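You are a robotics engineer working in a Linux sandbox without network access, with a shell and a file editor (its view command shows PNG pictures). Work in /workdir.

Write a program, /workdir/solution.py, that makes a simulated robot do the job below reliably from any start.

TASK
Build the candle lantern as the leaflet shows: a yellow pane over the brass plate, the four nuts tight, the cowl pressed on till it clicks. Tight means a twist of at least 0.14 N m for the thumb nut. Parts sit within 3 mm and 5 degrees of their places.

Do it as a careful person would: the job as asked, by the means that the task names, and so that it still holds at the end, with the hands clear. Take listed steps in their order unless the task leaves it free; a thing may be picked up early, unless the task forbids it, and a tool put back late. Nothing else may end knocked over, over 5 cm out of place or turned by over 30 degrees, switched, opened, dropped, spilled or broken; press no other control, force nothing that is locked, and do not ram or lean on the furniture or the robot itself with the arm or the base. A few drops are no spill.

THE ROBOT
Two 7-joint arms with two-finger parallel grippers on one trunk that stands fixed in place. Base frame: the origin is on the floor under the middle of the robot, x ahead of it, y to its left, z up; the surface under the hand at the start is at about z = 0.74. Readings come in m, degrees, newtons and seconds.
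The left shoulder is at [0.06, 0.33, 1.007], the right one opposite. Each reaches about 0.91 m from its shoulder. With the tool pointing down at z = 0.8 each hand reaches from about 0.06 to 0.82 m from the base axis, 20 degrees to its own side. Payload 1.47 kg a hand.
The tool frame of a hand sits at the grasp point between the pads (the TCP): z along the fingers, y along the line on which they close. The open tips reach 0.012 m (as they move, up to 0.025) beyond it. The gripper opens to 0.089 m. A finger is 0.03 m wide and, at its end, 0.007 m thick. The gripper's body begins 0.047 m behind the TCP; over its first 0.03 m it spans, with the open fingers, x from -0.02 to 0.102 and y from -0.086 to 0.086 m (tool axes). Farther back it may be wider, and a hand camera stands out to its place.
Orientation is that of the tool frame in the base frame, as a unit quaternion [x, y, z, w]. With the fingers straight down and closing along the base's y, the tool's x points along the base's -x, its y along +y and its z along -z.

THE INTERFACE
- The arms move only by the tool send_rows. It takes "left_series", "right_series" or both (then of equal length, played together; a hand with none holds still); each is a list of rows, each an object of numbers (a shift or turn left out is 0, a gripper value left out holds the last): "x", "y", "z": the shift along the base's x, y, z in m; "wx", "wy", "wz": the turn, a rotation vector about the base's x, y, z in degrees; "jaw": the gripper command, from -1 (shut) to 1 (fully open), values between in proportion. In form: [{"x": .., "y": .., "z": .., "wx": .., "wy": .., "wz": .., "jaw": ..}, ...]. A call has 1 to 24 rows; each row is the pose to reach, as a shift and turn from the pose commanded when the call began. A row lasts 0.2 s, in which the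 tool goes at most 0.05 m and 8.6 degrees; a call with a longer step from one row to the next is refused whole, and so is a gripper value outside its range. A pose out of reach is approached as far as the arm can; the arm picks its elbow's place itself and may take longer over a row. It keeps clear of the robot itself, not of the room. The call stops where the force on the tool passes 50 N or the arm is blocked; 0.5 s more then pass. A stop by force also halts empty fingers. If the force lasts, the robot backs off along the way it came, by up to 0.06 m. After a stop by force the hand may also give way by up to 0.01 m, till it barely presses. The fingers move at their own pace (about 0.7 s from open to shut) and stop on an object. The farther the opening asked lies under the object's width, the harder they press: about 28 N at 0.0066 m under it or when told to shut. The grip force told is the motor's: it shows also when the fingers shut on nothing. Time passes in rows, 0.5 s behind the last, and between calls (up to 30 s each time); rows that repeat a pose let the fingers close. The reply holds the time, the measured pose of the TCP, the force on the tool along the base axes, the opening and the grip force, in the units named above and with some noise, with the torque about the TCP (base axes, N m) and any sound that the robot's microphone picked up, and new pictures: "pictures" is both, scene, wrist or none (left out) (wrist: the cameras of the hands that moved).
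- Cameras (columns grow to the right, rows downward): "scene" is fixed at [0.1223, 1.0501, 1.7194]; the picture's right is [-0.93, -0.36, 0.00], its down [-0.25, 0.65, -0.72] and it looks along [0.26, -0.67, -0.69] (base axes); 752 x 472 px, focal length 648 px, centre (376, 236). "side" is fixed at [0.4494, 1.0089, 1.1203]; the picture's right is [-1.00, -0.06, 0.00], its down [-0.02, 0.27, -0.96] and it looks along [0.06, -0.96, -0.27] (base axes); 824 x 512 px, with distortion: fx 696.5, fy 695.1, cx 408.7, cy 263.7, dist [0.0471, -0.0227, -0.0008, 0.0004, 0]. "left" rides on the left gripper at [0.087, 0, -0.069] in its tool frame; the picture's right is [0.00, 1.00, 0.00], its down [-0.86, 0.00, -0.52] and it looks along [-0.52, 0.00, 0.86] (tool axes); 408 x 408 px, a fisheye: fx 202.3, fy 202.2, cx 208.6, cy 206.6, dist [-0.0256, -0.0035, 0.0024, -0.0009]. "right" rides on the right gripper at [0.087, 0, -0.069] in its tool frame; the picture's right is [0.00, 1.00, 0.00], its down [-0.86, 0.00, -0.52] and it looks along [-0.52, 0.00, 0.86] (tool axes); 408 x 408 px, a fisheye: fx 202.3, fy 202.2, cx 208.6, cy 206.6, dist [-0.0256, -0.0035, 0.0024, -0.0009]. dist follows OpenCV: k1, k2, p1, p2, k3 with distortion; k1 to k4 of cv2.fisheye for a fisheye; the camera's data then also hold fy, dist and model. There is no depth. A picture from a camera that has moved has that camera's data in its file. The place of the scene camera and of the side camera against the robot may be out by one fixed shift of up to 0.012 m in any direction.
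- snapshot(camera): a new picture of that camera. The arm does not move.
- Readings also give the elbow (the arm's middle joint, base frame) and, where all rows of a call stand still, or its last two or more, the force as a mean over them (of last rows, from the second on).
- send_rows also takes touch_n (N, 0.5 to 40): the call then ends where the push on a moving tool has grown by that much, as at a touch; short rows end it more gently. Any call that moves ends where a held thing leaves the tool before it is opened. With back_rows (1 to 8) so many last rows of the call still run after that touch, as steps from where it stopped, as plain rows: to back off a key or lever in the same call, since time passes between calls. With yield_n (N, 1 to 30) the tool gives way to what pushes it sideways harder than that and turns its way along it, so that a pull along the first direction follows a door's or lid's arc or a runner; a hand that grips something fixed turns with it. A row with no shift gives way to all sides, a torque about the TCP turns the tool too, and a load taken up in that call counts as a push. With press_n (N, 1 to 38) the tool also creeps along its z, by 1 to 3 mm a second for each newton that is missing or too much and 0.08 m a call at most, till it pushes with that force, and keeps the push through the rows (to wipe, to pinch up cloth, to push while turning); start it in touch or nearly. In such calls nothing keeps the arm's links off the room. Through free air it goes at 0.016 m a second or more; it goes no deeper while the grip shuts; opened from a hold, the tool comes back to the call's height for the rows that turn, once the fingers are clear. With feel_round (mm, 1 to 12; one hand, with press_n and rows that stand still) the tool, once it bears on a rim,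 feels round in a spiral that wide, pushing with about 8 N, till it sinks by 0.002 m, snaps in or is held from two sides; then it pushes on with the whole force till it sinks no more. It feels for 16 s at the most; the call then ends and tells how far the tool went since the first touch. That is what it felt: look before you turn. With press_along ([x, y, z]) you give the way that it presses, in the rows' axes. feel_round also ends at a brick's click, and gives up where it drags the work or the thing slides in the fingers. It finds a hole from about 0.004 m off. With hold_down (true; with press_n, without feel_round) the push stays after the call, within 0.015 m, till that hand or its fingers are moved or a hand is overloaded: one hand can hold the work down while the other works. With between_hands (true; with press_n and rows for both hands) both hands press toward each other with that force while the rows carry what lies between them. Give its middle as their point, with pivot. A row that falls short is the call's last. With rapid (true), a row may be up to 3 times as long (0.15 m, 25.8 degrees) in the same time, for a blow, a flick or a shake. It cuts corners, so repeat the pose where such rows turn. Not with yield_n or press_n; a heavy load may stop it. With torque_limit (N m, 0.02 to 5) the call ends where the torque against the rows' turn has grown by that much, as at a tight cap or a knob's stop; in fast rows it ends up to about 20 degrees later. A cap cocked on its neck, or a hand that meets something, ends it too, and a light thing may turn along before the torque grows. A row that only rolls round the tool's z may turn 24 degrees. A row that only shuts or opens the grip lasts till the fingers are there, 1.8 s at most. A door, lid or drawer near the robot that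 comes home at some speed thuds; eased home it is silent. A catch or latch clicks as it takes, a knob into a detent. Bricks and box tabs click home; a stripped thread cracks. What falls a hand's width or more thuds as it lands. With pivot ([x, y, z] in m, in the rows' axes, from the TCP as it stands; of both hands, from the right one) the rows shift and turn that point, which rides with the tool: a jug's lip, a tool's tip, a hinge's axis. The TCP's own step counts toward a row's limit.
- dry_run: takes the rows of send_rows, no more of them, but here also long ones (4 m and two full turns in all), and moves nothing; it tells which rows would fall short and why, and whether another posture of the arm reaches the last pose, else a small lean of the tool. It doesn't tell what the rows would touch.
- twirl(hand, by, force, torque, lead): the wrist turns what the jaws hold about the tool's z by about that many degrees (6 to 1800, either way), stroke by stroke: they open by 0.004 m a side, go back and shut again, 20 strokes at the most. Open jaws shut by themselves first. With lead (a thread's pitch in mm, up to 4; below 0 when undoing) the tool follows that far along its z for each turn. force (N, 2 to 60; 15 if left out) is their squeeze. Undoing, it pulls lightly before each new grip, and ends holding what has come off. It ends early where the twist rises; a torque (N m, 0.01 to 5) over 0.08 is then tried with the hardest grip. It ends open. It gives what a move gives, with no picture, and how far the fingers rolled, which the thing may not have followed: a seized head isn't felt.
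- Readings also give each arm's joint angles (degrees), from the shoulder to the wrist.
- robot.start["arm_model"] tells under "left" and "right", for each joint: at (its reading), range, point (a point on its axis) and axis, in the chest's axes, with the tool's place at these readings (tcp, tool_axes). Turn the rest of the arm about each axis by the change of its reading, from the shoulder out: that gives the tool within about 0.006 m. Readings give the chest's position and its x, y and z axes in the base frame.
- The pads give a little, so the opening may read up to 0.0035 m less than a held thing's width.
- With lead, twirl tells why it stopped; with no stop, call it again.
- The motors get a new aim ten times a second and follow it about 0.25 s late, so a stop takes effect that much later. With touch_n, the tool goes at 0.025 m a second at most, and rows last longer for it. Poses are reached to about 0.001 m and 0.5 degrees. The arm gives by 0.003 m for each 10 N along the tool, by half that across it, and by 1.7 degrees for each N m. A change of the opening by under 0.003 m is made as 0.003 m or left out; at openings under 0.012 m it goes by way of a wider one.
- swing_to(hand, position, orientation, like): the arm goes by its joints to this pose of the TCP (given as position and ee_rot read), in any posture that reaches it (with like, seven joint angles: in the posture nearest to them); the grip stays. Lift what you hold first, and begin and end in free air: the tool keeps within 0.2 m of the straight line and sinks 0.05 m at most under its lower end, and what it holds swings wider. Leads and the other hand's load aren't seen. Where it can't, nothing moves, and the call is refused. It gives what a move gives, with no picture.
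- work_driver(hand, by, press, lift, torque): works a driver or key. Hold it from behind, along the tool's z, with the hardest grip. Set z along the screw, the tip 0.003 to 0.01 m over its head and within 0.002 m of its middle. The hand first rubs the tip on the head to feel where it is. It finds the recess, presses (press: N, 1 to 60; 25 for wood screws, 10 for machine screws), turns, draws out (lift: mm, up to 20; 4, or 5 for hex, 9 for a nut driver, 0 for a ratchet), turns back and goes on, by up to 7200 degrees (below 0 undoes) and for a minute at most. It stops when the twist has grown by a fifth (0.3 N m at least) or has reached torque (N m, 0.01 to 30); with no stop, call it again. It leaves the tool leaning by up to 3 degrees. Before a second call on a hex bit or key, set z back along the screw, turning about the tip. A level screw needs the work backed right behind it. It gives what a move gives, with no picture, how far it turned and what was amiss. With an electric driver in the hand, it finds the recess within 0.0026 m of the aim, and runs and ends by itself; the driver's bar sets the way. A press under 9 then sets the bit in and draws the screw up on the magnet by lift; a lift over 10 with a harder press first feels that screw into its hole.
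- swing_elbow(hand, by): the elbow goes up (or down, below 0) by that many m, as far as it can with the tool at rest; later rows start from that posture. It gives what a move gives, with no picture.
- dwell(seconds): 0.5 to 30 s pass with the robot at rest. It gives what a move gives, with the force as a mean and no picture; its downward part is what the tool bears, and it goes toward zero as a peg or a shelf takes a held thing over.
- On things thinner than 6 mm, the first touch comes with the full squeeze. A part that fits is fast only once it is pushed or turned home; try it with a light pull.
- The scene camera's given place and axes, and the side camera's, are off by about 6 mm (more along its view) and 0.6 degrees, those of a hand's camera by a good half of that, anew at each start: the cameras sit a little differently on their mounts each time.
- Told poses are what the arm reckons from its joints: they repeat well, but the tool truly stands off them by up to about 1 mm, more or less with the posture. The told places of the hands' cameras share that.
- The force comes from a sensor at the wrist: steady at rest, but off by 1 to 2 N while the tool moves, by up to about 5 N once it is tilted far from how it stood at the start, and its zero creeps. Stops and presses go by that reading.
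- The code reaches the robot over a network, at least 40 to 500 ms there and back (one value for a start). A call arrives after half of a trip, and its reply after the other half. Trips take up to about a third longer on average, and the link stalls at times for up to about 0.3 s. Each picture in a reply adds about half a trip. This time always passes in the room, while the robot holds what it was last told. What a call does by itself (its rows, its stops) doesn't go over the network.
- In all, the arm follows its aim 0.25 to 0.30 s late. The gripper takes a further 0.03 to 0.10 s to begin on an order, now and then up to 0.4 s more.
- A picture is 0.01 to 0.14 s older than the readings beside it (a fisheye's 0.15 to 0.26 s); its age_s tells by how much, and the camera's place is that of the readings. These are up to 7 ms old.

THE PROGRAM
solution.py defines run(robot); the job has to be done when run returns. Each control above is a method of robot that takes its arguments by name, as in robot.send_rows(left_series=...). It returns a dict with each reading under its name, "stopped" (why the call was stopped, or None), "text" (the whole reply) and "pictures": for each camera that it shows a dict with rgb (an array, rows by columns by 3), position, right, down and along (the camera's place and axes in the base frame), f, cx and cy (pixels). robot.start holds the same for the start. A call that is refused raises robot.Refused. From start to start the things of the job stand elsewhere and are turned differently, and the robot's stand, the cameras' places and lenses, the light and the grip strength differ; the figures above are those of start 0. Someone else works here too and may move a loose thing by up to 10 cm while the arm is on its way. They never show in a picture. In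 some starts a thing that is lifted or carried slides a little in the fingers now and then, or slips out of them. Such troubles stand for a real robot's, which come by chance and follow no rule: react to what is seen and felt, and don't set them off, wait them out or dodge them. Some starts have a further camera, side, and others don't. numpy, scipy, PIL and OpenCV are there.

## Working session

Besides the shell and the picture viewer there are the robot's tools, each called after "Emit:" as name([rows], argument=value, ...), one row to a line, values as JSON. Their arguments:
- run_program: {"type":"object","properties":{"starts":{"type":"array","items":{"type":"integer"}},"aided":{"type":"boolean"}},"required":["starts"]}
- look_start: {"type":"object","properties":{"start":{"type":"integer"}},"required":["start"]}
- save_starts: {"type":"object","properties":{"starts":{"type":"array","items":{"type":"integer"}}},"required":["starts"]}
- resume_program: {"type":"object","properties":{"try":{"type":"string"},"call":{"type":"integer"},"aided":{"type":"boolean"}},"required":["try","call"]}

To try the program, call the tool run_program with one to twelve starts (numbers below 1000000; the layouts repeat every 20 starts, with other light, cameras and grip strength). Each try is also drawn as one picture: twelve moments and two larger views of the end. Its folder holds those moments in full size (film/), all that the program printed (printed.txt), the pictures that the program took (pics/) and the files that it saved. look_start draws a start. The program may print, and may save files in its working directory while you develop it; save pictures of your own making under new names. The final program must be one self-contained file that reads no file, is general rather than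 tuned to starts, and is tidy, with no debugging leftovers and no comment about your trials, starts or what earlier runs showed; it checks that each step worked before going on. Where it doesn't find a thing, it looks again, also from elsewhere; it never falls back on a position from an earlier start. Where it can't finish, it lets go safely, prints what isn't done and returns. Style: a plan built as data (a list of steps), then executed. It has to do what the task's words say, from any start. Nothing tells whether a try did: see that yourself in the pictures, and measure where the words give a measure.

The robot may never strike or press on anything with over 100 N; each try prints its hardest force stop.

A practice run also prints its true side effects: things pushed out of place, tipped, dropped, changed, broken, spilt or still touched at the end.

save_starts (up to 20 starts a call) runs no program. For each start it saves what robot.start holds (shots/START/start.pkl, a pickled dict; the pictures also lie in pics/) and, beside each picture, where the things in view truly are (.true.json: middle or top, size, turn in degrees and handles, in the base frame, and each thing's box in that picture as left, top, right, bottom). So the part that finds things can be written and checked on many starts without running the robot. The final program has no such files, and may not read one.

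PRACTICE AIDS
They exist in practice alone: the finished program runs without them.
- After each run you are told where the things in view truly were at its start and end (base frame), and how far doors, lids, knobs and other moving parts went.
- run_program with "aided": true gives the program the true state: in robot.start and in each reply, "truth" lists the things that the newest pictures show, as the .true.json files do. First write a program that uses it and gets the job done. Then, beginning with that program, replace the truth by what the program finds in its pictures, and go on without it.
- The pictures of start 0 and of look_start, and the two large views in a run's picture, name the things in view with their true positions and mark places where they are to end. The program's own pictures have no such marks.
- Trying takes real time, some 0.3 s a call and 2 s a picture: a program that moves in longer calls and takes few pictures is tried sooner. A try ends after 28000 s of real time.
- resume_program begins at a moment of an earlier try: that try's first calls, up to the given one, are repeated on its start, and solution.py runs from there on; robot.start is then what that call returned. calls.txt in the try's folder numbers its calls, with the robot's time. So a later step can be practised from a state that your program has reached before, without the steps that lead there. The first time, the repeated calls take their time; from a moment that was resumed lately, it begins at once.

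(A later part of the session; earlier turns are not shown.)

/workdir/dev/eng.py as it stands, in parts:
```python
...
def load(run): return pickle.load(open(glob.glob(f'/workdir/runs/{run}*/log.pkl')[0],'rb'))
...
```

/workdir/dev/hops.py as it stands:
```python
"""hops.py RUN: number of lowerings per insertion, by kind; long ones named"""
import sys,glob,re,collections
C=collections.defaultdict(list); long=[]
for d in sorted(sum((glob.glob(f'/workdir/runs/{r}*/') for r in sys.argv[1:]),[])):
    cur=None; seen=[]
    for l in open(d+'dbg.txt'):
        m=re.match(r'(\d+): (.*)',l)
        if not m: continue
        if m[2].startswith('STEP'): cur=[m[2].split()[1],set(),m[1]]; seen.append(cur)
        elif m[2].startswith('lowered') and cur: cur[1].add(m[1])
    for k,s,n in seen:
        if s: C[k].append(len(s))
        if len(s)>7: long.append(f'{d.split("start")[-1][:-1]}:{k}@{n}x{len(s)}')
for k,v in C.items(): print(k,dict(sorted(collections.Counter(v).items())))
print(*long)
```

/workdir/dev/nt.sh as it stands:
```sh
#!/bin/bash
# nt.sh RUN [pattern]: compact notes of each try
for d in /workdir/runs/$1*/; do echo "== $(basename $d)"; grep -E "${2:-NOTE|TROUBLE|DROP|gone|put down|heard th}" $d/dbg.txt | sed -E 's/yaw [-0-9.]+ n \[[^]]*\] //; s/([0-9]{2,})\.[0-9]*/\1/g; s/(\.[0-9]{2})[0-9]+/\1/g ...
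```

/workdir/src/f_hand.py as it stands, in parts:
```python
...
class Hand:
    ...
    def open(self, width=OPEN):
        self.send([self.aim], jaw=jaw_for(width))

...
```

```bash
cd /workdir && cat src/f_hand.py src/e_hunt.py; ls runs/026_start134 runs/026_start134/*/ | head -60
```

```text
# ---------------------------------------------------------------------------
# A hand: its moves, its fingers and its camera
# ---------------------------------------------------------------------------

OPEN, TOUCH = 0.089, 3.5
WRIST_HEIGHT, WRIST_OFFSET = 0.247, 0.076
EASY_REACH, FULL_REACH, NEAR_REACH = 0.625, 0.643, 0.17
OTHER_ARM = 0.27        # how near a hand can come to the other arm's shoulder, seen from above
ROLL_LIMIT = 155.0
MOUNT = pose(0.0867, 0, -0.069) @ turn([0, -31.14, 0]) @ pose(yaw=90)


def jaw_for(width):
    return min(1.0, 2 * width / OPEN - 1)


class Trouble(Exception):
    """A step did not work; it may be tried again."""


class Lost(Trouble):
    """A part is not where it was thought to be; spot is where to look for it first."""

    def __init__(self, message, part=None, spot=None):
        super().__init__(message)
        self.part, self.spot = part, part.middle if part and spot is None else spot


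class OutOfReach(Trouble):
    """The arm falls short of a pose."""


class Hand:
    def __init__(self, robot, name):
        self.robot, self.name = robot, name
        self.side = 1 if name == "left" else -1
        start = robot.start
        self.shoulder = np.add(start["chest position"], start["arm_model"][name]["point"][0])
        self.mount = Unknown(MOUNT, 4 * MM, 0.4)
        self.held, self.span, self.heard = None, 0.0, ""       # span is the width of what it holds
        self.read(start)

    def read(self, reply):
        def reading(key):
            return reply[f"{self.name}_{key}"]

        self.tool = compose(Rotation.from_quat(reading("ee_rot")).as_matrix(), reading("position"))
        self.aim = self.tool
        self.gap, self.joints, self.elbow = reading("finger_gap"), reading("joint angles"), np.array(reading("elbow"))
        self.force, self.torque = np.array(reading("contact_force")), np.array(reading("wrist_torque"))
        self.reply, self.stopped = reply, reply["stopped"]
        self.heard += str(reply.get("heard", ""))
        if reply.get("heard"): dbg("heard", reply["heard"])
        if self.held and (self.gap < 0.5 * self.span or "left the tool" in (self.stopped or "")):
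            dbg("DROP", self.held.kind.name, self.gap, self.tool[:3, 3])
            part, self.held = self.held, None
            raise Lost(f"the {part.kind.name} slipped out of the fingers", part, self.tool[:3, 3])

    @property
    def wrist(self):
        """The last joint's angle, which grows as the hand turns anticlockwise."""
        return self.side * self.joints[6]

    def look(self):
        picture = self.robot.snapshot(camera=self.name)["pictures"][self.name]
        axes = Rotation.from_matrix(np.c_[picture["right"], picture["down"], picture["along"]]).as_matrix()
        self.tool = compose(axes @ MOUNT[:3, :3].T, self.tool[:3, 3])
        load = [(self.held.shape, self.tool @ self.held.value)] if self.held else []
        return View(picture, self.tool, self.mount, self.gap, load)

    def hanging(self, tool=None):
        """How far the fingertips or what they hold reach below the TCP."""
        up = (self.tool if tool is None else tool)[2, :3]
        points = gripper_shape(0.02).corners()
        if self.held:
            points = np.vstack([points, apply(self.held.value, self.held.shape.corners())])
        return -(points @ up).min()

    def bearing(self, tool):
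        return math.degrees(math.atan2(tool[1, 3] - self.shoulder[1], tool[0, 3] - self.shoulder[0]))

    def roll(self, tool):
        """The last joint's angle from the middle of its range, with the arm in one upright plane."""
        return wrap(yaw_of(tool) - self.bearing(tool) + 180.0)

    def stretch(self, tool):
        """The distance from the shoulder to the wrist."""
        flange = tool[:3, 3] - WRIST_HEIGHT * tool[:3, 2] - self.shoulder
        outward = flange - tool[:3, 2] * (flange @ tool[:3, 2])
        return float(np.linalg.norm(flange - WRIST_OFFSET * unit(outward)))

    def reaches(self, tool, limit=FULL_REACH):
        free = tool[0, 3] > NEAR_REACH and math.dist(tool[:2, 3], self.shoulder[:2] * [1, -1]) > OTHER_ARM
        return free and self.stretch(tool) < limit and abs(self.roll(tool)) < ROLL_LIMIT

    def within_reach(self, tool):
        """The pose, drawn towards the shoulder if it is too far out."""
        return shifted(tool, *(1.1 * max(0.0, self.stretch(tool) - EASY_REACH) * unit(self.shoulder - tool[:3, 3])[:2]))

    def send(self, path, jaw=None, **options):
        """One call through the poses of path. Rows count from the commanded pose, so that is kept track of."""
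        rows = []
        for goal in path:
            row = dict(zip(("x", "y", "z", "wx", "wy", "wz"), np.concatenate(difference(goal, self.aim)).tolist()))
            rows.append(row if jaw is None else dict(row, jaw=jaw))
        self.read(self.robot.send_rows(**{self.name + "_series": rows}, **options))
        goal = at_height(path[-1], self.tool[2, 3]) if self.stopped and "touch_n" in options else path[-1]
        shift, rotation = difference(self.tool, goal)
        if "press_n" not in options and np.linalg.norm(shift) < 2 * MM and np.linalg.norm(rotation) < 1.0:
            self.aim = compose(turn(0.15 * rotation)[:3, :3] @ goal[:3, :3], goal[:3, 3] + 0.15 * shift)

    def line(self, start, goal, pace):
        """Poses from start to goal, turning the way that keeps the last joint off its ends."""
        begin = self.bearing(start) - 180.0 + self.wrist + wrap(self.roll(start) - self.wrist)
        end = self.bearing(goal) - 180.0 + self.roll(goal)
        if abs(wrap(end - begin)) < 3.0:
            end = begin + wrap(end - begin)
        first, last = (pose(yaw=-yaw) @ compose(tool[:3, :3], 0.0) for yaw, tool in ((begin, start), (end, goal)))
        lean, shift = difference(last, first)[1], goal[:3, 3] - start[:3, 3]
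        count = max(1, math.ceil(max(np.linalg.norm(shift) / pace, math.hypot(end - begin, *lean) / 8.0)))
        return [pose(*(start[:3, 3] + share * shift), begin + share * (end - begin)) @ turn(share * lean) @ first
                for share in np.arange(1, count + 1) / count]

    def move(self, goal, pace=0.04, jaw=None, aloft=False):
        """Go straight to goal through free air and come to rest there; aloft says that there is room all round."""
        for attempt in range(10):
            if attempt == 7 and aloft:
                self.swing(goal)
                dbg("NOTE swung", self.name, np.round(self.joints), self.tool[:3, 3], goal[:3, 3])
            path = self.line(self.aim, goal, pace)
            self.send(path[:12] + path[-1:] * (len(path) <= 12), jaw)
            if self.stopped:
                raise Trouble(f"the {self.name} hand was stopped: {self.stopped}")
            if len(path) > 4:
                self.mend_posture(aloft)
            shift, rotation = difference(goal, self.tool)
            if np.linalg.norm(shift) < 2.5 * MM and np.linalg.norm(rotation) < 1.2:
                return
        raise OutOfReach(f"the {self.name} hand does not get to {np.round(goal[:3, 3], 3)}")

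    def swing(self, goal):
        """Go to goal by the joints if there is a way, ending with the elbow up."""
        posture = [-self.side * self.bearing(goal), 5.0, 0.0, 110.0, 0.0, 65.0, self.side * self.roll(goal)]
        orientation = Rotation.from_matrix(goal[:3, :3]).as_quat().tolist()
        with contextlib.suppress(self.robot.Refused):
            self.read(self.robot.swing_to(hand=self.name, position=goal[:3, 3].tolist(), orientation=orientation, like=posture))

    def mend_posture(self, aloft):
        """Bring the elbow back up when it has wandered to one side, and the upper arm back when it has rolled round."""
        aside = pose(yaw=self.bearing(self.tool))[:3, 1] @ (self.elbow - self.shoulder)
        if abs(aside) > 0.06 and abs(self.joints[2]) < 75:
            with contextlib.suppress(self.robot.Refused):
                self.read(self.robot.swing_elbow(hand=self.name, by=0.2))
        if aloft and (abs(self.joints[2]) > 40 or self.joints[3] < 10) and lean_of(self.aim) < 30:
            self.send([shifted(self.aim, z=0.03)] * 2)
            self.swing(self.aim)
            dbg("unwound", self.name, np.round(self.joints), self.tool[:3, 3], self.stopped)

    def open(self, width=OPEN):
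        self.send([self.aim], jaw=jaw_for(width))

    def shut(self):
        self.send([self.aim] * 2, jaw=-1.0)

    def twist(self, angle, pace, **options):
        """Roll about the tool's axis, clockwise as seen from behind."""
        count = max(1, math.ceil(abs(angle) / pace))
        self.send([self.aim @ pose(yaw=angle * row / count) for row in range(1, count + 1)], **options)

    def feel(self, radius):
        """Press lightly and feel round for a hole; returns how far the hand sank from the first touch."""
        self.send([self.aim] * 2, press_n=5, feel_round=radius / MM)
        dbg("felt", say(self.reply))
        return -self.reply.get(f"the {self.name} tool went since the first touch", [0, 0, 0])[2]

    def settle(self, goal, points):
        """Come to rest at goal so that points of the tool frame are well over where they belong.

        Each approach ends with another small error, so it is repeated until the error is small enough.
        """
        for attempt in range(16):
            misses = (apply(self.tool, points) - apply(goal, points))[:, :2]
            if np.linalg.norm(misses, axis=1).max() < (0.25 + 0.025 * attempt) * MM:
                break
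            twisted = (np.linalg.norm(misses - misses.mean(0), axis=1).max() > 0.2 * MM
                       or np.linalg.norm(difference(goal, self.tool)[1]) > 0.45)
            centred = goal[:3, 3] + (goal[:3, :3] - self.tool[:3, :3]) @ points.mean(0)
            aim = goal if twisted else compose(self.aim[:3, :3], centred)
            self.send([shifted(aim, z=0.01) @ pose(yaw=2.0 * twisted), aim, aim])
        dbg("settled", attempt, np.linalg.norm(misses, axis=1).max() * 1000, difference(goal, self.tool)[1])

    def creep(self, path, touch):
        """Follow the path until a touch."""
        for first in range(0, len(path), 23):
            self.send(path[first:first + 23] + path[-1:] * (len(path) <= first + 23), touch_n=touch)
            if self.stopped:
                return

    def advance(self, goal, pace):
        """Go to goal along the fingers, until a touch; returns by how much the hand falls short."""
        self.creep(self.line(self.aim, goal, pace), TOUCH)
        return (inverse(self.tool) @ goal)[2, 3]

    def lower(self, legs, touch):
        """Go straight down until a touch; legs lists (height of the TCP to reach, length of a row)."""
        heights = [self.aim[2, 3]]
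        for height, pace in legs:
            if height < heights[-1]:
                heights += list(np.linspace(heights[-1], height, math.ceil((heights[-1] - height) / pace) + 1)[1:])
        self.creep([at_height(self.aim, height) for height in heights[1:] or heights], touch)


# ---------------------------------------------------------------------------
# Finding a part that has fallen, whichever way it lies
# ---------------------------------------------------------------------------

ALIKE = [(WOOD, HOLE, COPPER), (BRASS, YELLOW, THREAD), (GREY, TIN), (BLACK, HOLE), (WAX,), (TEAL,)]


class Clues:
    """How much each pixel of a view speaks for a missing part, given the things that are known."""

    def __init__(self, view, colour, scene, table):
        size = view.rgb.shape[1::-1]
        pixels = np.mgrid[0.5:size[0]:2, 0.5:size[1]:2].T
        rays = view.rays(pixels)
        depth, material, _ = (layer.reshape(rays.shape[:2]) for layer in cast(scene, view.eye, rays.reshape(-1, 3)))
        spots = view.eye[:2] + rays[..., :2] * (TABLE_HEIGHT - view.eye[2]) / np.minimum(rays[..., 2:], -1e-3)
        beyond = ~np.all((spots > table[0]) & (spots < table[1]), -1) & np.isinf(depth)
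        alike = [PAPER, *(other for group in ALIKE if colour in group for other in group)]
        explained = cv2.resize(ndimage.binary_dilation(np.isin(material, alike) | beyond).astype(np.float32), size)
        tone = view.tone(colour)
        self.view, self.gain = view, view.clear * (tone * (1.0 - 0.9 * explained) - (1.0 - tone) * (0.4 + 0.6 * view.tone(TABLE)))
        self.depth = cv2.resize(np.minimum(depth, 9.0).astype(np.float32), size, interpolation=cv2.INTER_NEAREST)

    def at(self, points):
        """The gain at points (rows by columns by 3), which is 0 where they are hidden."""
        pixels = self.view.project(points)
        free = np.linalg.norm(points - self.view.eye, axis=-1) < self.view.colours(pixels, self.depth, cv2.INTER_NEAREST) + 2 * MM
        return self.view.colours(pixels, self.gain, cv2.INTER_LINEAR) * free


def outline_scores(clues, kind, rotations, centres):
    """For each pose of the part, the gain that its picture takes in."""
    points, normals = kind.shape.surface
    points, normals = (points - kind.centre) @ rotations.transpose(0, 2, 1) + centres[:, None], normals @ rotations.transpose(0, 2, 1)
    total = 0.0
    for clue in clues:
        rays = clue.view.eye - points
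        total += (clue.at(points) * np.maximum((normals * unit(rays)).sum(-1), 0.0) / np.maximum((rays ** 2).sum(-1), 0.12 ** 2)).mean(1)
    return total


def rough_poses(clues, kind, area):
    """Poses that suit the clues, the best first: a random search that keeps one for each direction of the part's axis."""
    (x0, y0), (x1, y1) = area
    cells = np.moveaxis(np.mgrid[x0:x1:2 * CELL, y0:y1:2 * CELL, TABLE_HEIGHT + CELL:TABLE_HEIGHT + 0.15:2 * CELL], 0, -1)
    cells = cells.reshape(len(cells), -1, 3)
    odds = np.maximum(sum(clue.at(cells) for clue in clues).ravel(), 0.0) ** 6 + 1e-12
    random, points = np.random.default_rng(0), kind.shape.surface[0] - kind.centre
    rotations = Rotation.random(2000, random).as_matrix()
    centres = random.choice(cells.reshape(-1, 3), 2000, p=odds / odds.sum()) - (rotations @ random.choice(points, 2000)[..., None])[..., 0]
    corners, radius = kind.shape.corners() - kind.centre, np.linalg.norm(points, axis=1).max()
    for size in np.geomspace(0.4, 0.03, 24):
        centres[:, 2] = np.maximum(centres[:, 2], TABLE_HEIGHT - (rotations[:, 2] @ corners.T).min(1))
        scores = outline_scores(clues, kind, rotations, centres)
        order = np.argsort(-scores)
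        best = order[np.sort(np.unique(np.round(1.4 * rotations[order, :, 2]) @ [1, 3, 9], return_index=True)[1])]
        found = [(scores[i], compose(rotations[i], centres[i]) @ pose(*-kind.centre)) for i in best]
        parents = np.r_[best, np.repeat(best, 8), np.repeat(best[:8], 24)]
        steps = random.normal(0, size, (len(parents), 6)) * (random.random((len(parents), 6)) < 0.5)
        steps[:len(best)] = 0
        rotations = Rotation.from_rotvec(steps[:, 3:]).as_matrix() @ rotations[parents]
        centres = centres[parents] + 0.5 * radius * steps[:, :3]
    return found


def laid(kind, place, scene):
    """The nearest pose in which the part lies square on what is under it."""
    centre, up = apply(place, kind.centre), place[2, :3]
    across = unit(up * [1, 1, 0]) if not kind.period else np.eye(3)[np.abs(up[:2]).argmax()] * np.sign(up)
    axis = UP * np.sign(up[2]) if abs(up[2]) > 0.7 else across
    place = place @ compose(Rotation.align_vectors([up], [axis])[0].as_matrix(), 0.0)
    place = shifted(place, *(centre - apply(place, kind.centre)))
    floor = max(TABLE_HEIGHT, centre[2] - cast(scene, centre, -UP[None])[0][0])
    return shifted(place, z=floor - apply(place, kind.shape.corners())[:, 2].min())


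def hunt(views, kind, known, area, table, hints=()):
    """The part of this kind that best explains what the known things do not, with a rating from 0 to 1."""
    scene = scene_of(known)
    clues = [Clues(view, kind.colour, scene, table) for view in views]
    poses = rough_poses(clues, kind, area)
    plain = sum(0.25 / math.dist(view.eye, poses[0][1][:3, 3]) ** 2 for view in views)      # the score of a part in full view
    best, centre, yaw = max(poses[0][0], 1.0), apply(poses[0][1], kind.centre), yaw_of(poses[0][1])
    leaning = [*hints, *(place for score, place in poses[:8] if score > 0.6 * best)]
    square = [laid(kind, place, scene) for place in [*leaning, downward(*centre, yaw) @ pose(*-kind.centre)]]
    found = []
    for starts, odds in ((leaning, 0.9), (square, 0.96), ([pose(*centre[:2], TABLE_HEIGHT + kind.stand, yaw)], 1.0)):
        for part in (Part(kind, place) for place in starts):
            part.expect(3 * MM, 8) if starts is leaning else part.rest(3 * MM, 10)
            part.views = best_views(views, part, 6)
            fit([(view, [part]) for view in part.views], (), scene, (4.0, 2.5, 1.5, 1.0))
            share = outline_scores(clues, kind, part.value[None, :3, :3], part.middle[None])[0] / best
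            buried = sum(np.mean(shape.distance(apply(inverse(place) @ part.value, kind.shape.surface[0])) < -3 * MM) for shape, place in scene)
            part.rating = odds * part.support * np.clip(share, 0.0, 1.0) ** 0.4 * min(1.0, 10 * best / plain) * max(0.0, 1 - 3 * buried)
            found.append(part)
    part = max(found, key=lambda part: part.rating)
    part.value = min((part.value @ flip for flip in kind.flips), key=tilt_of)
    if not kind.period and 10 < tilt_of(part.value) < 170:      # its x axis is to point up
        part.value = part.value @ pose(yaw=math.degrees(math.atan2(part.value[2, 1], part.value[2, 0])))
    dbg("NOTE hunt", part, "tilt", round(tilt_of(part.value)), round(part.rating, 2), round(best / plain, 2))
    return part
runs/026_start134:
calls.txt
dbg.txt
film
film.png
log.pkl
pics
printed.txt
solution.py
states.pkl

runs/026_start134/film/:
00_0s.png
01_13s.png
02_18s.png
03_32s.png
04_44s.png
05_51s.png
06_80s.png
07_86s.png
08_104s.png
09_117s.png
10_124s.png
11_162s.png

runs/026_start134/pics/:
000_left.json
000_left.png
000_right.json
000_right.png
000_scene.json
000_scene.png
000_side.json
000_side.png
009_left.json
009_left.png
012_left.json
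012_left.png
014_left.json
014_left.png
017_left.json
017_left.png
026_right.json
026_right.png
028_right.json
028_right.png
031_right.json
031_right.png
035_right.json
035_right.png
038_right.json
038_right.png
041_right.json
041_right.png
062_right.json
062_right.png
067_right.json
067_right.png
070_right.json
070_right.png
```

View /workdir/runs/026_start134/film.png

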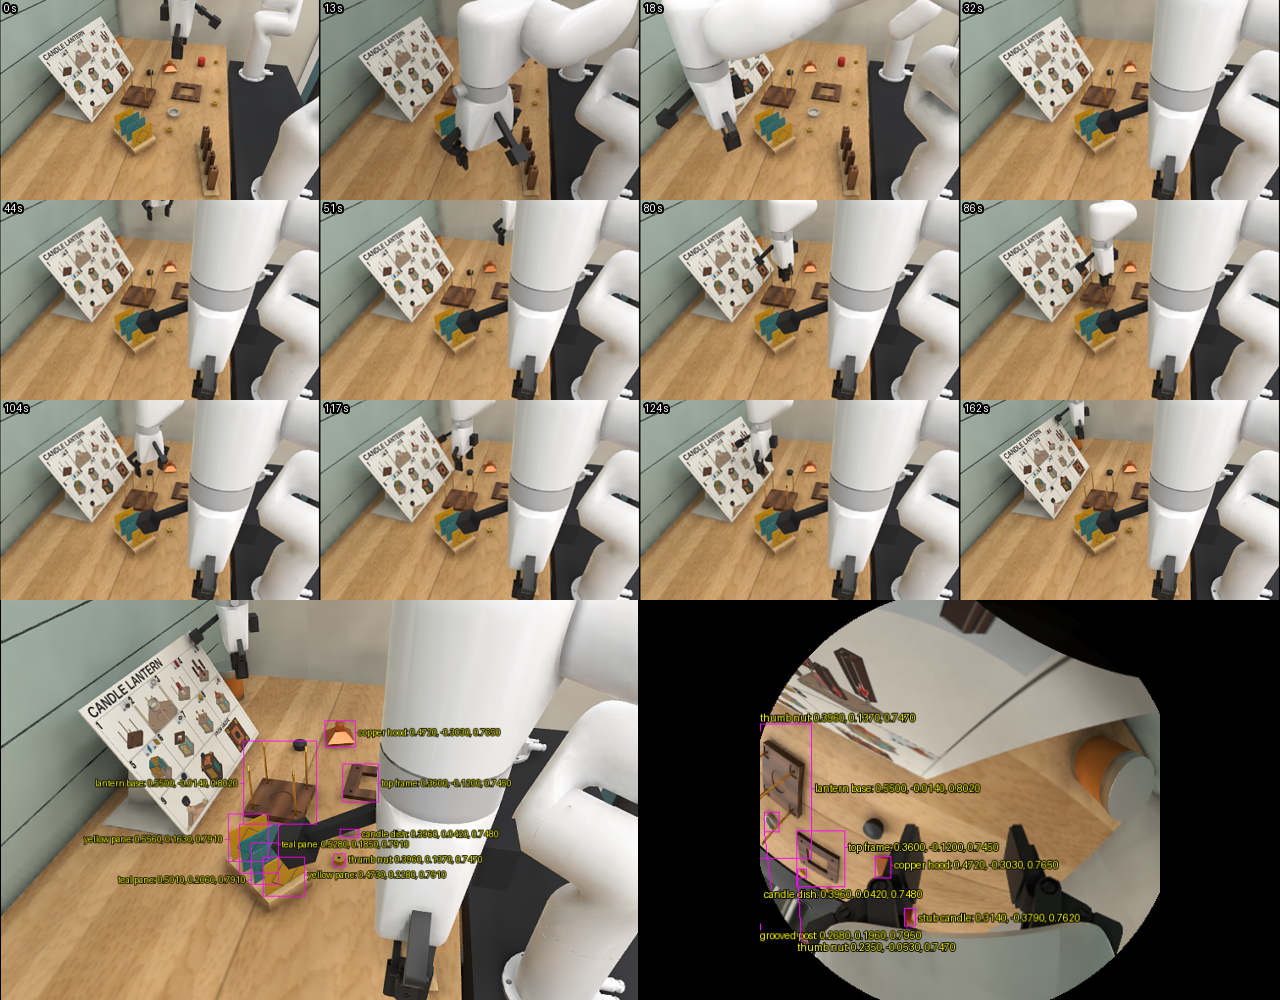

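```bash
cd /workdir && cat src/e_finder.py; sed -n 270,370p src/h_builder.py
```

```text
# ---------------------------------------------------------------------------
# Finding parts anywhere on the table
# ---------------------------------------------------------------------------

CELL = 2.5 * MM
SEARCH_AREA, LEAFLET_AREA = ((0.14, -0.58), (0.92, 0.68)), ((0.45, -0.5), (1.0, 0.65))
LEVEL = (0.1, 0.1)
LIKELY, SURE = 0.2, 0.55     # agreement of a fitted part with the pictures


class Part(Body):
    def __init__(self, kind, value):
        self.kind, self.rating = kind, 0.0
        super().__init__(kind.shape, value, MM, 1.0)
        self.views = []         # the pictures in which it was last found
        self.grasp = None       # its pose in the tool frame as it was picked up
        self.seat = None        # its pose in the base's frame, once it is on the lantern
        self.fast = False       # screwed tight or clicked home
        self.cloud = kind.shape.edge_points(np.zeros(3), 4 * MM)[0]

    def expect(self, shift, angle, axes=np.eye(4)):
        super().expect(shift, angle, axes)
        self.weight[5, 5] += 0.0 if self.kind.period else 1e8      # the turn of a round part does not show

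    def rest(self, shift, yaw, sink=0.2 * MM):
        """Expect it where it is thought to rest, within these spreads."""
        self.expect((shift, shift, sink), (*LEVEL, yaw), inverse(self.value))

    @property
    def top(self):
        return apply(self.value, self.shape.corners())[:, 2].max()

    @property
    def middle(self):
        return apply(self.value, self.kind.centre)

    @property
    def astray(self):
        """Whether it is anything but upright on the table or in its rack."""
        height = self.value[2, 3] - TABLE_HEIGHT
        return tilt_of(self.value) > 2.5 or min(abs(height), abs(height - self.kind.stand)) > 2.5 * MM

    def overlaps(self, parts):
        gaps = (a.shape.distance(apply(inverse(a.value) @ b.value, b.cloud))
                for other in parts if other.kind not in RACKS for a, b in ((self, other), (other, self)))
        return any(gap.min() < -2 * MM or np.mean(gap < 6 * MM) > 0.35 for gap in gaps)


def scene_of(parts):
    return [(part.shape, part.value) for part in parts]


def evidence(views, material, area, level):
    """A grid over the area, and how sure the views are that at this level a cell lies in a thing of this material."""
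    (x0, y0), (x1, y1) = area
    cells = np.moveaxis(np.mgrid[x0:x1:CELL, y0:y1:CELL], 0, -1)
    points, total, weights = np.dstack([cells, np.full(cells.shape[:2], level)]), 0.0, 1e-3
    for view in views:
        pixels = view.project(points)
        weight = view.colours(pixels, view.clear, cv2.INTER_LINEAR) * (0.3 / np.linalg.norm(points - view.eye, axis=-1)) ** 2
        total += weight * view.colours(pixels, view.tone(material) - 2.0 * (material != TABLE) * view.tone(TABLE), cv2.INTER_LINEAR)
        weights += weight
    return cells, np.clip(total / (weights + 0.05), 0.0, 1.0).astype(np.float32)


def find_table(views):
    """The part of the search area that is table: it ends at the table's near edge and at its right edge."""
    cells, layer = evidence(views, TABLE, SEARCH_AREA, TABLE_HEIGHT)
    x, y = cells[:, 0, 0], cells[0, :, 1]
    near = x[np.argmax(layer[:, np.abs(y + 0.05) < 0.35].mean(1) > 0.4)]
    return (near, y[np.argmax(layer[(near < x) & (x < 0.75)].mean(0) > 0.4)]), SEARCH_AREA[1]


def find_leaflet(views):
    """The leaflet, by the near edge of the largest white patch; as a list that is empty if there is none."""
    cells, layer = evidence(views, PAPER, LEAFLET_AREA, TABLE_HEIGHT + LEAFLET.level)
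    white = layer > 0.25
    labels = ndimage.label(ndimage.binary_dilation(white, iterations=3))[0] * white
    patch = cells[labels == 1 + np.bincount(labels.ravel(), minlength=2)[1:].argmax()]
    if len(patch) * CELL ** 2 < 0.005:
        return []
    edges = []
    for yaw in range(-40, 41):
        back, along = (patch @ pose(yaw=yaw)[:2, :2]).T
        along = along[back < back.min() + 0.03]
        edges.append((np.sum(back < back.min() + 0.01), pose(yaw=yaw) @ pose(back.min(), (along.min() + along.max()) / 2, TABLE_HEIGHT)))
    return [Part(LEAFLET, max(edges, key=lambda edge: edge[0])[1])]


def stencil(shape, place, level):
    """Weights that favour the shape's section at a level, and count against its surroundings."""
    radius = math.ceil(np.hypot(*apply(place, shape.corners())[:, :2].T).max() / CELL) + 5
    cells = np.mgrid[-radius:radius + 1, -radius:radius + 1].reshape(2, -1).T * CELL
    inner = shape.distance(apply(inverse(place), np.c_[cells, np.full(len(cells), level)])).reshape(2 * radius + 1, -1) < MM
    rim = ndimage.binary_dilation(inner, iterations=4) & ~ndimage.binary_dilation(inner)
    return (inner / inner.sum() - rim / rim.sum()).astype(np.float32)


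def candidates(views, kind, height, area):
    """Scores and poses, the best first, for a part of this kind that stands at this height."""
    cells, layer = evidence(views, kind.colour, area, height + kind.level)
    period = 90 if kind is POST else kind.period or 1
    yaws = np.arange(-period / 2, period / 2, min(6.0, 0.3 / np.abs(kind.shape.corners()[:, :2]).max()))
    best, best_yaw = np.zeros_like(layer), np.zeros_like(layer)
    for yaw in yaws:
        score = cv2.filter2D(layer, -1, stencil(kind.shape, pose(yaw=yaw), kind.level), borderType=cv2.BORDER_CONSTANT)
        best, best_yaw = np.maximum(best, score), np.where(score > best, yaw, best_yaw)
    found = []
    while best.max() > 0.12 and len(found) < 40:
        cell = np.unravel_index(best.argmax(), best.shape)
        found.append((float(best[cell]), pose(*cells[cell], height, best_yaw[cell])))
        best[np.linalg.norm(cells - cells[cell], axis=-1) < 16 * MM] = 0
    return found


def pixels_over(view, points, counts=(30, 30)):
    """A grid of pixels, so many columns and rows, over the picture of points."""
    lines = [np.linspace(values.min(), values.max(), count) for values, count in zip(view.project(points).T, counts)]
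    return np.stack(np.meshgrid(*lines), -1).reshape(-1, 2)


def tones_on(view, part, others, pixels):
    """How well those of pixels that should show the part's colour do so."""
    rays = view.rays(pixels)
    depth, material, _ = cast([(part.shape, part.place(view))], view.eye, rays)
    seen = view.inside(pixels) & (material == part.kind.colour) & (depth < cast([view.gripper(), *others], view.eye, rays)[0])
    return view.colours(pixels[None], view.tone(part.kind.colour), cv2.INTER_LINEAR)[0, seen]


def cover(views, part, others):
    """The share of the pixels where the part should be that have its colour."""
    tones = [tones_on(view, part, others, pixels_over(view, apply(part.place(view), part.shape.corners()))) for view in views]
    return float(np.concatenate([[0.5], *tones]).mean())


def best_views(views, part, count=4):
    """The nearest of the views that show the part's place."""
    showing = [view for view in views if view.colours(view.project(part.middle)[None, None], view.clear)[0, 0] > 0.5]
    return sorted(showing, key=lambda view: math.dist(view.eye, part.middle))[:count]


def polish(views, part, others, spread=5 * MM):
    """Fit a roughly placed part to the pictures; returns how well it agrees with them, from 0 to 1."""
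    part.views, views, start, results = views, best_views(views, part), part.value, []
    starts = [start]
    if part.kind is POST and not part.astray:       # it may stand in its rack or beside it
        starts = [at_height(start @ pose(yaw=yaw), TABLE_HEIGHT + z) for yaw in (0, 30, -30) for z in (POST.stand, 0.0)]
    for part.value in starts:
        part.rest(spread, 15)
        fit([(view, [part]) for view in views], (), others, (6.0, 4.0, 2.5, 1.5))
        results.append((part.support, part.value))
    part.support, part.value = max(results, key=lambda result: result[0])
    return part.support * cover(views, part, others)


def recognise(views, kind, known, count):
    """Up to count upright parts of this kind that the views show, apart from the known ones."""
    others, found, doubtful = scene_of(known), [], []
    for score, place in candidates(views, kind, TABLE_HEIGHT + kind.stand, SEARCH_AREA):
        part = Part(kind, place)
        if len(found) < count and len(doubtful) < 8 and not part.overlaps(known + found):
            part.rating = polish(views, part, others) * min(1.0, score / 0.5)
            (found if part.rating > SURE and not part.overlaps(known + found) else doubtful).append(part)
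    for part in sorted(doubtful, key=lambda part: -part.rating):
        if len(found) < count and part.rating > LIKELY and not part.overlaps(known + found):
            found.append(part)
    dbg("recognise", kind.name, *[f"{p.rating:.2f}{'' if p in found else 'x'}" for p in dict.fromkeys(found + doubtful)])
    return found


def marks(views, part, others, patch, normal):
    """How far the middle of a patch stands out from its two flanks, on the sides towards +x, +y, -x and -y.

    The patch has rows of three points on the +x side. Also returns how well each side was seen.
    """
    contrasts, weights = np.zeros((2, 4, len(views)))
    for side, (index, view) in itertools.product(range(4), enumerate(views)):
        face = part.value @ pose(yaw=SIDES[side])
        points = apply(face, patch)
        pixels, rays = view.project(points), (points - view.eye).reshape(-1, 3)
        distance = np.linalg.norm(rays, axis=1)
        seen = cast([view.gripper(), *others], view.eye, unit(rays))[0] > distance
        seen = (seen.reshape(-1, 3) & view.inside(pixels)).all(1)
        facing = -unit(rays[1]) @ face[:3, :3] @ normal
        if facing > 0.15 and seen.any():
            light = np.log(view.colours(pixels)[seen].sum(2).clip(1))
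            contrasts[side, index] = np.median(np.median(np.c_[light[:, 1:2] - light[:, ::2], np.zeros(len(light))], 1))
            weights[side, index] = seen.mean() * facing ** 2 * (0.3 / distance.mean()) ** 4
    return contrasts, weights


def groove_scores(views, post, others):
    """For each quarter turn of the post, how strongly the pictures show its grooves there."""
    flanks = (-5.5 * MM, 0, 5.5 * MM)
    patches = [([[(9.5 * MM, y, z * MM) for y in flanks] for z in range(20, 86, 8)], (1, 0, 0)),
               ([[(7.5 * MM, y, POST_LENGTH) for y in flanks]], UP)]
    contrasts, weights = np.concatenate([marks(views, post, others, *patch) for patch in patches], 2)
    sides = ((np.minimum(np.abs(contrasts), 0.25) - 0.06) * weights).sum(1)
    return sides + np.roll(sides, -1)


def plate_scores(views, base, others):
    """For each side of the base, how strongly the pictures show the brass plate there (below 0: not there)."""
    patch = [[(HALF + MM, (y + flank) * MM, z * MM) for flank in (-32, 0, 32)] for y in (-10, 0, 10) for z in (6, 9)]
    contrasts, weights = marks(views, base, [*others, (base.shape, base.value)], patch, (1, 0, 0))
    return ((np.clip(contrasts, 0, 0.4) - 0.15) * weights).sum(1)
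        for along, across in (pose(yaw=heading)[:3, :2].T for heading in ROUND):
            if any(math.dist(spot, middle) < 8 * MM and way @ along > 0.8 for spot, way in self.dragged):
                continue
            ahead, aside = (things @ axis - (own @ axis)[:, None] for axis in (along, across))
            met = np.where(higher & (ahead > 0) & (np.abs(aside) < 2 * MM), ahead, np.inf).min(0)
            squarely = 1 - np.abs(aside.max(0) + aside.min(0)) / np.ptp(own @ across)
            for length in np.arange(0.02, 0.17, 0.02):
                gain = room(middle + length * along) - room(middle) - 0.1 * length - 0.08 * squarely[met < length].max(initial=0)
                if gain > -0.03:
                    there = Part(part.kind, shifted(part.value, *(length * along)))
                    gains.append((gain + 0.3 / max(6.0, self.any_way(there, part.kind.odd_grips, part).cost), length * along))
        return [shift for gain, shift in sorted(gains, key=lambda pair: -pair[0]) if gain > 0]

    def drag(self, part):
        """Pull a part into the open with the shut fingertips pressing on it; returns whether there was a way to."""
        points, normals = part.shape.surface
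        tops = apply(part.value, 0.7 * points + 0.3 * (part.kind.centre + normals * ((points - part.kind.centre) * normals).sum(1)[:, None]))
        tops = tops[normals @ part.value[2, :3] > 0.6][:16]
        tools = [downward(*top, yaw) @ turn([0, lean, 0]) @ pose(0.015 * np.sign(lean), 0, -tip_reach(0.0))
                 for top in tops for yaw in range(0, 360, 30) for lean in (0, 20, -20, 35, -35)]
        ways = [(self.cost(hand, tool, 0.0, 0.025, part) + 100 * math.dist(apply(tool, UP * tip_reach(0.0)), part.middle), hand, tool)
                for tool in tools for hand in self.hands]
        ways = sorted((way for way in ways if way[0] < math.inf), key=lambda way: way[0])[:60]
        shifts = self.pulls(part)[:16]
        for shift, (_, hand, tool) in itertools.product(shifts + [0.4 * shift for shift in shifts], ways):
            path = [shifted(tool, *(share * shift)) for share in np.linspace(-0.15, 1, 24).clip(0)]
            if hand.reaches(path[-1]) and all(self.clearance(stage, 0.0, part) > 2 * MM for stage in path[:2:-2]):
                dbg("NOTE drag", part, hand.name, shift * 1000, round(lean_of(tool)))
                self.dragged.append((part.middle, unit(shift)))
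                self.travel(hand, drawn_back(tool, 0.03), jaw=-1.0)
                hand.lower([(drawn_back(tool, 0.03)[2, 3], 0.01)], TOUCH)
                push = max(0.0, hand.force[2]) + 5.0
                if not hand.stopped and hand.advance(drawn_back(tool, -3 * MM), 2 * MM) < 0.012:
                    hand.send([stage @ inverse(tool) @ hand.aim for stage in path], press_n=push, press_along=[0, 0, -1])
                dbg("NOTE dragged", hand.force, (hand.tool[:3, 3] - tool[:3, 3]) * 1000)
                self.rise(hand)
                self.parts.remove(part)
                self.seek(part.middle + shift)
                return True
        return False

    def retrieve(self, part):
        """Get the part into the open, and onto its feet if the grip allows; returns whether there was a way to."""
        way = self.any_way(part, [*part.kind.odd_grips, *part.kind.pinches])
        if not way.hand:
            return self.drag(part)
        dbg("NOTE retrieve", part, way.cost, way.hand.name, "odd" if way.grip in part.kind.odd_grips else "", round(tilt_of(way.grip.place)), round(lean_of(part.value @ way.grip.place)))
        self.pick(way, part)
        self.set_aside(self.hand_over(way.hand) if way.grip in part.kind.odd_grips else way.hand)
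        return True

    def tidy(self):
        """Stand the parts that have fallen over, or onto something, on the table again; the highest first."""
        for _ in range(8):
            fallen = sorted((part for part in self.loose(*KIT) if part.astray), key=lambda part: -part.middle[2])
            if not any(self.retrieve(part) for part in fallen):
                return

    # Fitting a part to the lantern

    def sight_held(self, view, part):
        """Find the part between the fingers, where it may have slid down."""
        others, down = self.scene(), -view.tool[2, :3]
        slides = np.arange(-12, (part.kind.height - part.kind.tips) / MM, 1.5) * MM
        places = [shifted(part.grasp, *(slide * down)) for slide in slides]
        pixels = pixels_over(view, np.vstack([apply(view.tool @ place, part.shape.corners()) for place in places]), (24, 140))
        edges, tones = [], []
        for part.value in places:
            edges.append(likeness(view, part, others))
            tones.append(tones_on(view, part, others, pixels))
        scores = np.array(edges) + 20 * np.array([(tone - 0.5).sum() for tone in tones]) / (len(tones[np.abs(slides).argmin()]) + 20)
        beside = np.pad(scores, 2, "edge")      # the ends of a part make a sharp peak, its sides do not
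        best = int(np.argmax(scores - 0.8 * np.maximum(beside[:-4], beside[4:]) - 0.5 * (np.abs(slides) > 2 * MM) - 20 * np.abs(slides)))
        slid = abs(slides[best]) > 2 * MM
        part.value = places[best] if slid else part.grasp
        part.expect((0.6 * MM, 0.4 * MM, 2 * MM if slid else 0.6 * MM), (0.12, 0.6 if slid else 0.25, 0.35), inverse(part.value))
        fit([(view, [part])], (), others, (2.5, 1.5, 1.0))
        view.load = [(part.shape, part.place(view))]
        dbg("held", "SLID" if slid else "", round(slides[best] * 1000), (part.value - part.grasp)[:3, 3] * 1000, part)

    def entrance(self, seat, place):
        """Where the place is, going by the tops of the one or two parts that take the new one."""
        hosts = sorted((part for part in self.lantern() if part.kind is seat.host), key=lambda part: apart(part.seat, place))[:2]
        back = inverse(self.base.value)
        tops = [apply(back @ host.value, (0, 0, host.kind.height)) for host in hosts]
        feet = [host.seat[:3, 3] for host in hosts]
        if len(hosts) == 1:
            twist = yaw_of(back @ hosts[0].value @ inverse(hosts[0].seat))
        else:
            twist = math.degrees(np.cross(unit(feet[1] - feet[0]), unit(tops[1] - tops[0]))[2])
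        return self.base.value @ pose(*np.mean(tops, 0)[:2], 0, twist) @ pose(*-np.mean(feet, 0)[:2]) @ place

    def aim(self, hand, seat, place):
        """Bring the held part close over its place; returns the tool's pose with it seated."""
        part, views = hand.held, []
        hover = seat.entry + 6 * MM - place[2, 3]
        for _ in range(5):
            views = views[-1:] + [hand.look()]
            self.sight_held(views[-1], part)
            if not self.sight_lantern(views):
                self.seek_lantern()
```

```bash
cd /workdir && python dev/hops.py 026; grep -h "pressed" runs/026_*/dbg.txt | cut -c1-90; grep -H "recognise dish" runs/02[456]_*/dbg.txt | cut -c1-110
```

```text
dish {1: 11}
candle {1: 11}
post {1: 29, 2: 8, 3: 5, 4: 1, 15: 1}
yellow {1: 16, 2: 4, 3: 1, 10: 1}
teal {1: 15, 2: 5, 4: 1, 8: 1}
frame {1: 11}
nut {1: 36, 2: 7, 3: 1}
hood {1: 11}
cowl {1: 5, 2: 4, 4: 1, 5: 1}
119:teal@291x8 121:post@195x15 124:yellow@243x10
758: pressed True [551.4 -17.5 914.9] [-5.2 -3.6 19.3] ['heard: snap']
764: pressed True [416.7   9.5 916.2] [-1.8 -0.2 -1.5] ['heard: snap', "stopped in row 17 
853: pressed True [367.5 238.7 913. ] [-6.1  0.2 19.9] ['heard: snap']
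774: pressed True [403.  136.  917.1] [0.3 0.  0.8] ['heard: snap', "stopped in row 17 (le
1189: pressed True [357.1  44.5 914.6] [-4.6 -5.7 21.5] ['heard: snap', 'stops so far: 1']
845: pressed True [515.7 205.6 915.8] [-8.1  1.9 21.7] ['heard: snap']
942: pressed False [592.2  92.7 917.6] [-4.1 -2.8 16.5] []
960: pressed True [593.5  91.4 936.3] [-7.4  2.7 21.5] ['heard: snap']
797: pressed True [461.3 173.1 916. ] [-3.9 -5.1 17.6] ['heard: snap']
785: pressed True [598.4  28.1 916.2] [-3.2 -3.4 18.2] ['heard: snap']
921: pressed True [615.8  83.2 916.6] [-7.5  4.7 19.9] ['heard: snap']
723: pressed True [485.2 112.3 915.3] [-5.3 -6.6 18.4] ['heard: snap']
runs/024_start100/dbg.txt:27: recognise dish 0.67
runs/024_start101/dbg.txt:27: recognise dish 0.48 0.15x 0.05x 0.13x 0.02x 0.29x 0.06x 0.27x
runs/024_start102/dbg.txt:27: recognise dish 0.46 0.00x 0.06x 0.20x 0.18x 0.14x 0.03x 0.11x
runs/024_start103/dbg.txt:27: recognise dish 0.61
runs/024_start104/dbg.txt:27: recognise dish 0.45 0.11x 0.02x 0.05x 0.00x 0.04x 0.08x 0.16x
runs/024_start105/dbg.txt:27: recognise dish 0.49 0.11x 0.18x 0.22x 0.13x 0.07x 0.03x 0.05x
runs/024_start106/dbg.txt:27: recognise dish 0.59
runs/024_start107/dbg.txt:27: recognise dish 0.67
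runs/024_start108/dbg.txt:27: recognise dish 0.45 0.26x 0.26x 0.20x 0.20x
runs/024_start109/dbg.txt:27: recognise dish 0.61
runs/024_start110/dbg.txt:27: recognise dish 0.41 0.06x 0.24x 0.18x 0.00x 0.04x 0.02x 0.21x
runs/024_start111/dbg.txt:27: recognise dish 0.51 0.08x 0.14x 0.14x 0.24x 0.08x 0.14x 0.08x
runs/025_start112/dbg.txt:27: recognise dish 0.56
runs/025_start113/dbg.txt:27: recognise dish 0.61
runs/025_start114/dbg.txt:27: recognise dish 0.49 0.00x 0.00x 0.34x 0.26x 0.26x 0.00x 0.20x
runs/025_start115/dbg.txt:27: recognise dish 0.53 0.00x 0.04x 0.03x 0.16x 0.00x 0.07x 0.00x
runs/025_start45/dbg.txt:29: recognise dish 0.63
runs/025_start50/dbg.txt:27: recognise dish 0.45 0.04x 0.15x 0.13x 0.06x 0.23x 0.04x 0.22x
runs/025_start58/dbg.txt:27: recognise dish 0.54 0.07x 0.19x 0.23x 0.04x 0.03x 0.05x 0.03x
runs/025_start61/dbg.txt:27: recognise dish 0.42 0.09x 0.09x 0.04x 0.01x 0.22x 0.20x 0.22x
runs/025_start62/dbg.txt:27: recognise dish 0.56
runs/025_start64/dbg.txt:27: recognise dish 0.51 0.17x 0.13x 0.06x 0.20x 0.11x 0.07x 0.20x
runs/025_start79/dbg.txt:27: recognise dish 0.66
runs/025_start81/dbg.txt:27: recognise dish 0.40 0.12x 0.11x 0.05x 0.01x 0.23x 0.21x 0.24x
runs/026_start114/dbg.txt:27: recognise dish 0.54 0.00x 0.43x 0.00x 0.30x 0.34x 0.00x 0.23x
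runs/026_start116/dbg.txt:27: recognise dish 0.40 0.14x 0.22x 0.20x 0.18x 0.03x 0.07x 0.09x
runs/026_start117/dbg.txt:27: recognise dish 0.59
runs/026_start118/dbg.txt:27: recognise dish 0.49 0.13x 0.25x 0.26x 0.11x 0.17x 0.06x 0.08x
runs/026_start119/dbg.txt:27: recognise dish 0.56
runs/026_start120/dbg.txt:27: recognise dish 0.57
runs/026_start121/dbg.txt:27: recognise dish 0.39 0.16x 0.08x 0.09x 0.07x 0.01x 0.22x 0.23x
runs/026_start122/dbg.txt:27: recognise dish 0.59
runs/026_start123/dbg.txt:27: recognise dish 0.48 0.12x 0.24x 0.17x 0.25x
runs/026_start124/dbg.txt:27: recognise dish 0.51 0.13x 0.16x 0.06x 0.40x 0.27x 0.13x 0.08x
runs/026_start125/dbg.txt:27: recognise dish 0.58
runs/026_start134/dbg.txt:27: recognise dish 0.49 0.45x 0.00x 0.33x 0.00x 0.21x 0.16x 0.10x
```

```bash
cd /workdir && ls shots | head -50 | tr '\n' ' '; python - <<'E'
import json,glob,numpy as np
out={}
for f in glob.glob('shots/*/pics/*.true.json'):
    d=json.load(open(f))
    if isinstance(d,dict): 
        k=[k for k in d if isinstance(d[k],list)]
        d=d[k[0]]
    for t in d:
        p=t.get('middle') or t.get('top')
        out.setdefault(t['name'],[]).append(p)
for k,v in out.items():
    v=np.array(v); r=np.minimum(np.hypot(v[:,0]-.06,v[:,1]-.33),np.hypot(v[:,0]-.06,v[:,1]+.33))
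    print(k,len(v),v.min(0)[:2],v.max(0)[:2],r.max().round(3), r.min().round(3))
E
W=170 bash dev/nt.sh 026_start119; W=170 bash dev/nt.sh 026_start116
```

```text
0 1 10 11 12 13 14 15 16 17 18 19 2 3 4 5 6 7 8 9 == 026_start119
491: nut True 2078 0.69 1.77 -1.6|530: confirm nut 306 -0.42 858 0.78/237 -0.35 -0.32 0.43 0.23 0.12 -0.02|611: confirm nut 306 -1.04 853 0.78/251 -0.22 -0.17 0.16 0.23 -0.51 -0.04|611: nut True 2146 0.5 -1.28 -0.75|706: nut True 2040 -0.1 1.56 -0.65|717: DROP nut 0 0.4 -0.09 0.93|717: TROUBLE Lost the nut slipped out of the fingers|728: hunt nut 333 -42 747 0.55/97 tilt 75 0.42 0.34|738: hunt nut 326 -30 751 0.45/130 tilt 90 0.39 0.29|738: drag nut 326 -30 751 0.45/130 left 25 -96 0. 20|743: dragged -0.7 3.8 6.7 26 -96 -20|752: hunt nut 340 -37 750 0.67/119 tilt 90 0.63 0.5|762: hunt nut 340 -37 750 0.63/147 tilt 90 0.58 0.36|762: retrieve nut 340 -37 750 0.63/147 32 right 135 45|770: TROUBLE Lost the nut is not where it was|786: hunt nut 337 -52 750 0.56/115 tilt 90 0.49 0.34|796: hunt nut 337 -51 750 0.42/118 tilt 90 0.37 0.3|822: hunt nut 340 -39 750 0.83/98 tilt 90 0.76 0.28|834: hunt nut 340 -39 750 0.62/112 tilt 90 0.52 0.26|834: drag nut 340 -39 750 0.62/112 left 25 -96 0. 20|844: dragged -1.2 3.5 6.4 26 -96 -17|853: hunt nut 340 -39 750 0.67/136 tilt 90 0.63 0.49|863: hunt nut 339 -39 750 0.64/165 tilt 88 0.56 0.36|863: drag nut 339 -39 750 0.64/165 left 138 -80 0. 20|868: dragged -3. 1.1 6.1 137 -81 -16|877: hunt nut 328 -53 750 0.65/97 tilt 90 0.57 0.44|887: hunt nut 343 -44 750 0.76/191 tilt 90 0.71 0.45|887: retrieve nut 343 -44 750 0.76/191 23 right 135 45|905: OOR right 0.31 -0.07 0.79|906: retrieve nut 343 -50 750 0.41/85 20 left 120 30|923: put down, short -0.37|934: retrieve nut 324 -80 750 0.83/146 16 left 90 0|948: put down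, short -0.51|958: retrieve nut 324 -82 750 0.84/149 15 left 90 0|972: put down, short 0.45|982: retrieve nut 324 -82 750 0.82/149 16 left 90 0|995: DROP nut 0 0.32 -0.09 0.8|995: TROUBLE Lost the nut slipped out of the fingers|1004: hunt nut 333 -70 739 0.93/176 tilt 0 0.84 0.83|1014: hunt nut 332 -70 739 0.88/277 tilt 0 0.81 0.86|1027: DROP nut 0 0.34 -0.1 0.79|1027: TROUBLE Lost the nut slipped out of the fingers|1036: hunt nut 339 -90 739 0.88/191 tilt 0 0.81 0.91|1049: hunt nut 339 -90 739 0.79/287 tilt 0 0.73 0.91|1135: nut True 2139 2.03 0.23 -2.08|
== 026_start116
191: TROUBLE Lost the Y is not where it was|200: hunt Y 447 245 748 0.80/438 tilt 1 0.5 0.36|210: hunt Y 447 245 749 0.77/673 tilt 0 0.49 0.32|444: nut True 2116 0.09 1.75 -1.64|532: nut True 2147 1.68 -1.7 -0.23|621: nut True 2160 -1.11 -0.97 -0.3|715: nut True 2120 1.27 -0.46 -0.71|Traceback (most recent call last):
  File "<stdin>", line 12, in <module>
IndexError: too many indices for array: array is 1-dimensional, but 2 were indexed
```

```bash
cd /workdir && cat shots/0/pics/000_scene.true.json | head -c 700; python - <<'E'
import json,glob,numpy as np
out={}
for f in glob.glob('shots/*/pics/*.true.json'):
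    d=json.load(open(f))
    if isinstance(d,dict): 
        k=[k for k in d if isinstance(d[k],list)]
        d=d[k[0]]
    for t in d:
        p=t.get('middle') or t.get('top') or t.get('position') or t.get('at')
        if p is None: continue
        out.setdefault(t['name'],[]).append(p)
for k,v in out.items():
    v=np.array(v); r=np.minimum(np.hypot(v[:,0]-.06,v[:,1]-.33),np.hypot(v[:,0]-.06,v[:,1]+.33))
    print(k,len(v),v.min(0)[:2],v.max(0)[:2],r.max().round(3), r.min().round(3))
E
grep -n "" runs/026_start116/dbg.txt | sed -n '/^[0-9]*:18[0-9]: /,/^[0-9]*:21[0-9]: /p' | cut -c1-170 | head -20
```

```text
{"time_s": 0.0, "things": [{"name": "lantern base", "centre": [0.506, 0.211, 0.802], "size": [0.124, 0.124, 0.123], "yaw": -80.0, "tilt": 0, "foot_top_z": [0.74, 0.863], "box": [310, 212, 383, 301]}, {"name": "candle dish", "centre": [0.318, 0.106, 0.748], "size": [0.046, 0.046, 0.016], "yaw": 151.0, "tilt": 0, "foot_top_z": [0.74, 0.756], "box": [439, 251, 462, 271]}, {"name": "stub candle", "centre": [0.363, 0.032, 0.762], "size": [0.038, 0.038, 0.045], "yaw": 137.0, "tilt": 0, "foot_top_z": [0.74, 0.785], "box": [431, 215, 450, 242]}, {"name": "grooved post", "centre": [0.336, 0.442, 0.795], "size": [0.02, 0.02, 0.09], "yaw": -72.0, "tilt": 0, "foot_top_z": [0.75, 0.84], "box": [380, 351,123:181: lowered, short 3.61 [0.  0.9 0.7] [-0.13  0.01  0.02] True
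124:181: lowered, short 3.61 [0.  0.9 0.7] [-0.13  0.01  0.02] True
125:182: felt ['the left tool went since the first touch: [0.0004, -0.0002, -0.003]']
126:186: lantern [base [411.5    9.52 740.79] yaw 72.63 n [ 0.12 -0.06] sup 0.82/319] 0.86
127:186: confirm [post [469.32  39.68 753.15] yaw 163.00 n [ 0.22 -0.06] sup 0.93/85] 0.9 [-0.15 -0.05 -0.55  0.03 -0.1   0.37]
128:186: KEEP 8
129:186: STEP yellow pane - - left 4.114
130:188: sight [yellow pane [449.4  246.37 747.87] yaw -71.56 n [0.04 0.01] sup 0.85/98] 0.93 [ 0.62 -0.09 -0.03]
131:191: sight [yellow pane [449.64 246.22 747.97] yaw -74.12 n [0.06 0.01] sup 0.39/303] 0.65 [ 0.25 -0.15  0.09]
132:191: TROUBLE Lost the yellow pane is not where it was
133:200: NOTE hunt [yellow pane [447.25 245.64 748.65] yaw 108.02 n [ 0.54 -0.26] sup 0.80/438] tilt 1 0.5 0.36
134:210: NOTE hunt [yellow pane [447.5 245.7 749.1] yaw 108.11 n [ 0.23 -0.  ] sup 0.77/673] tilt 0 0.49 0.32
```

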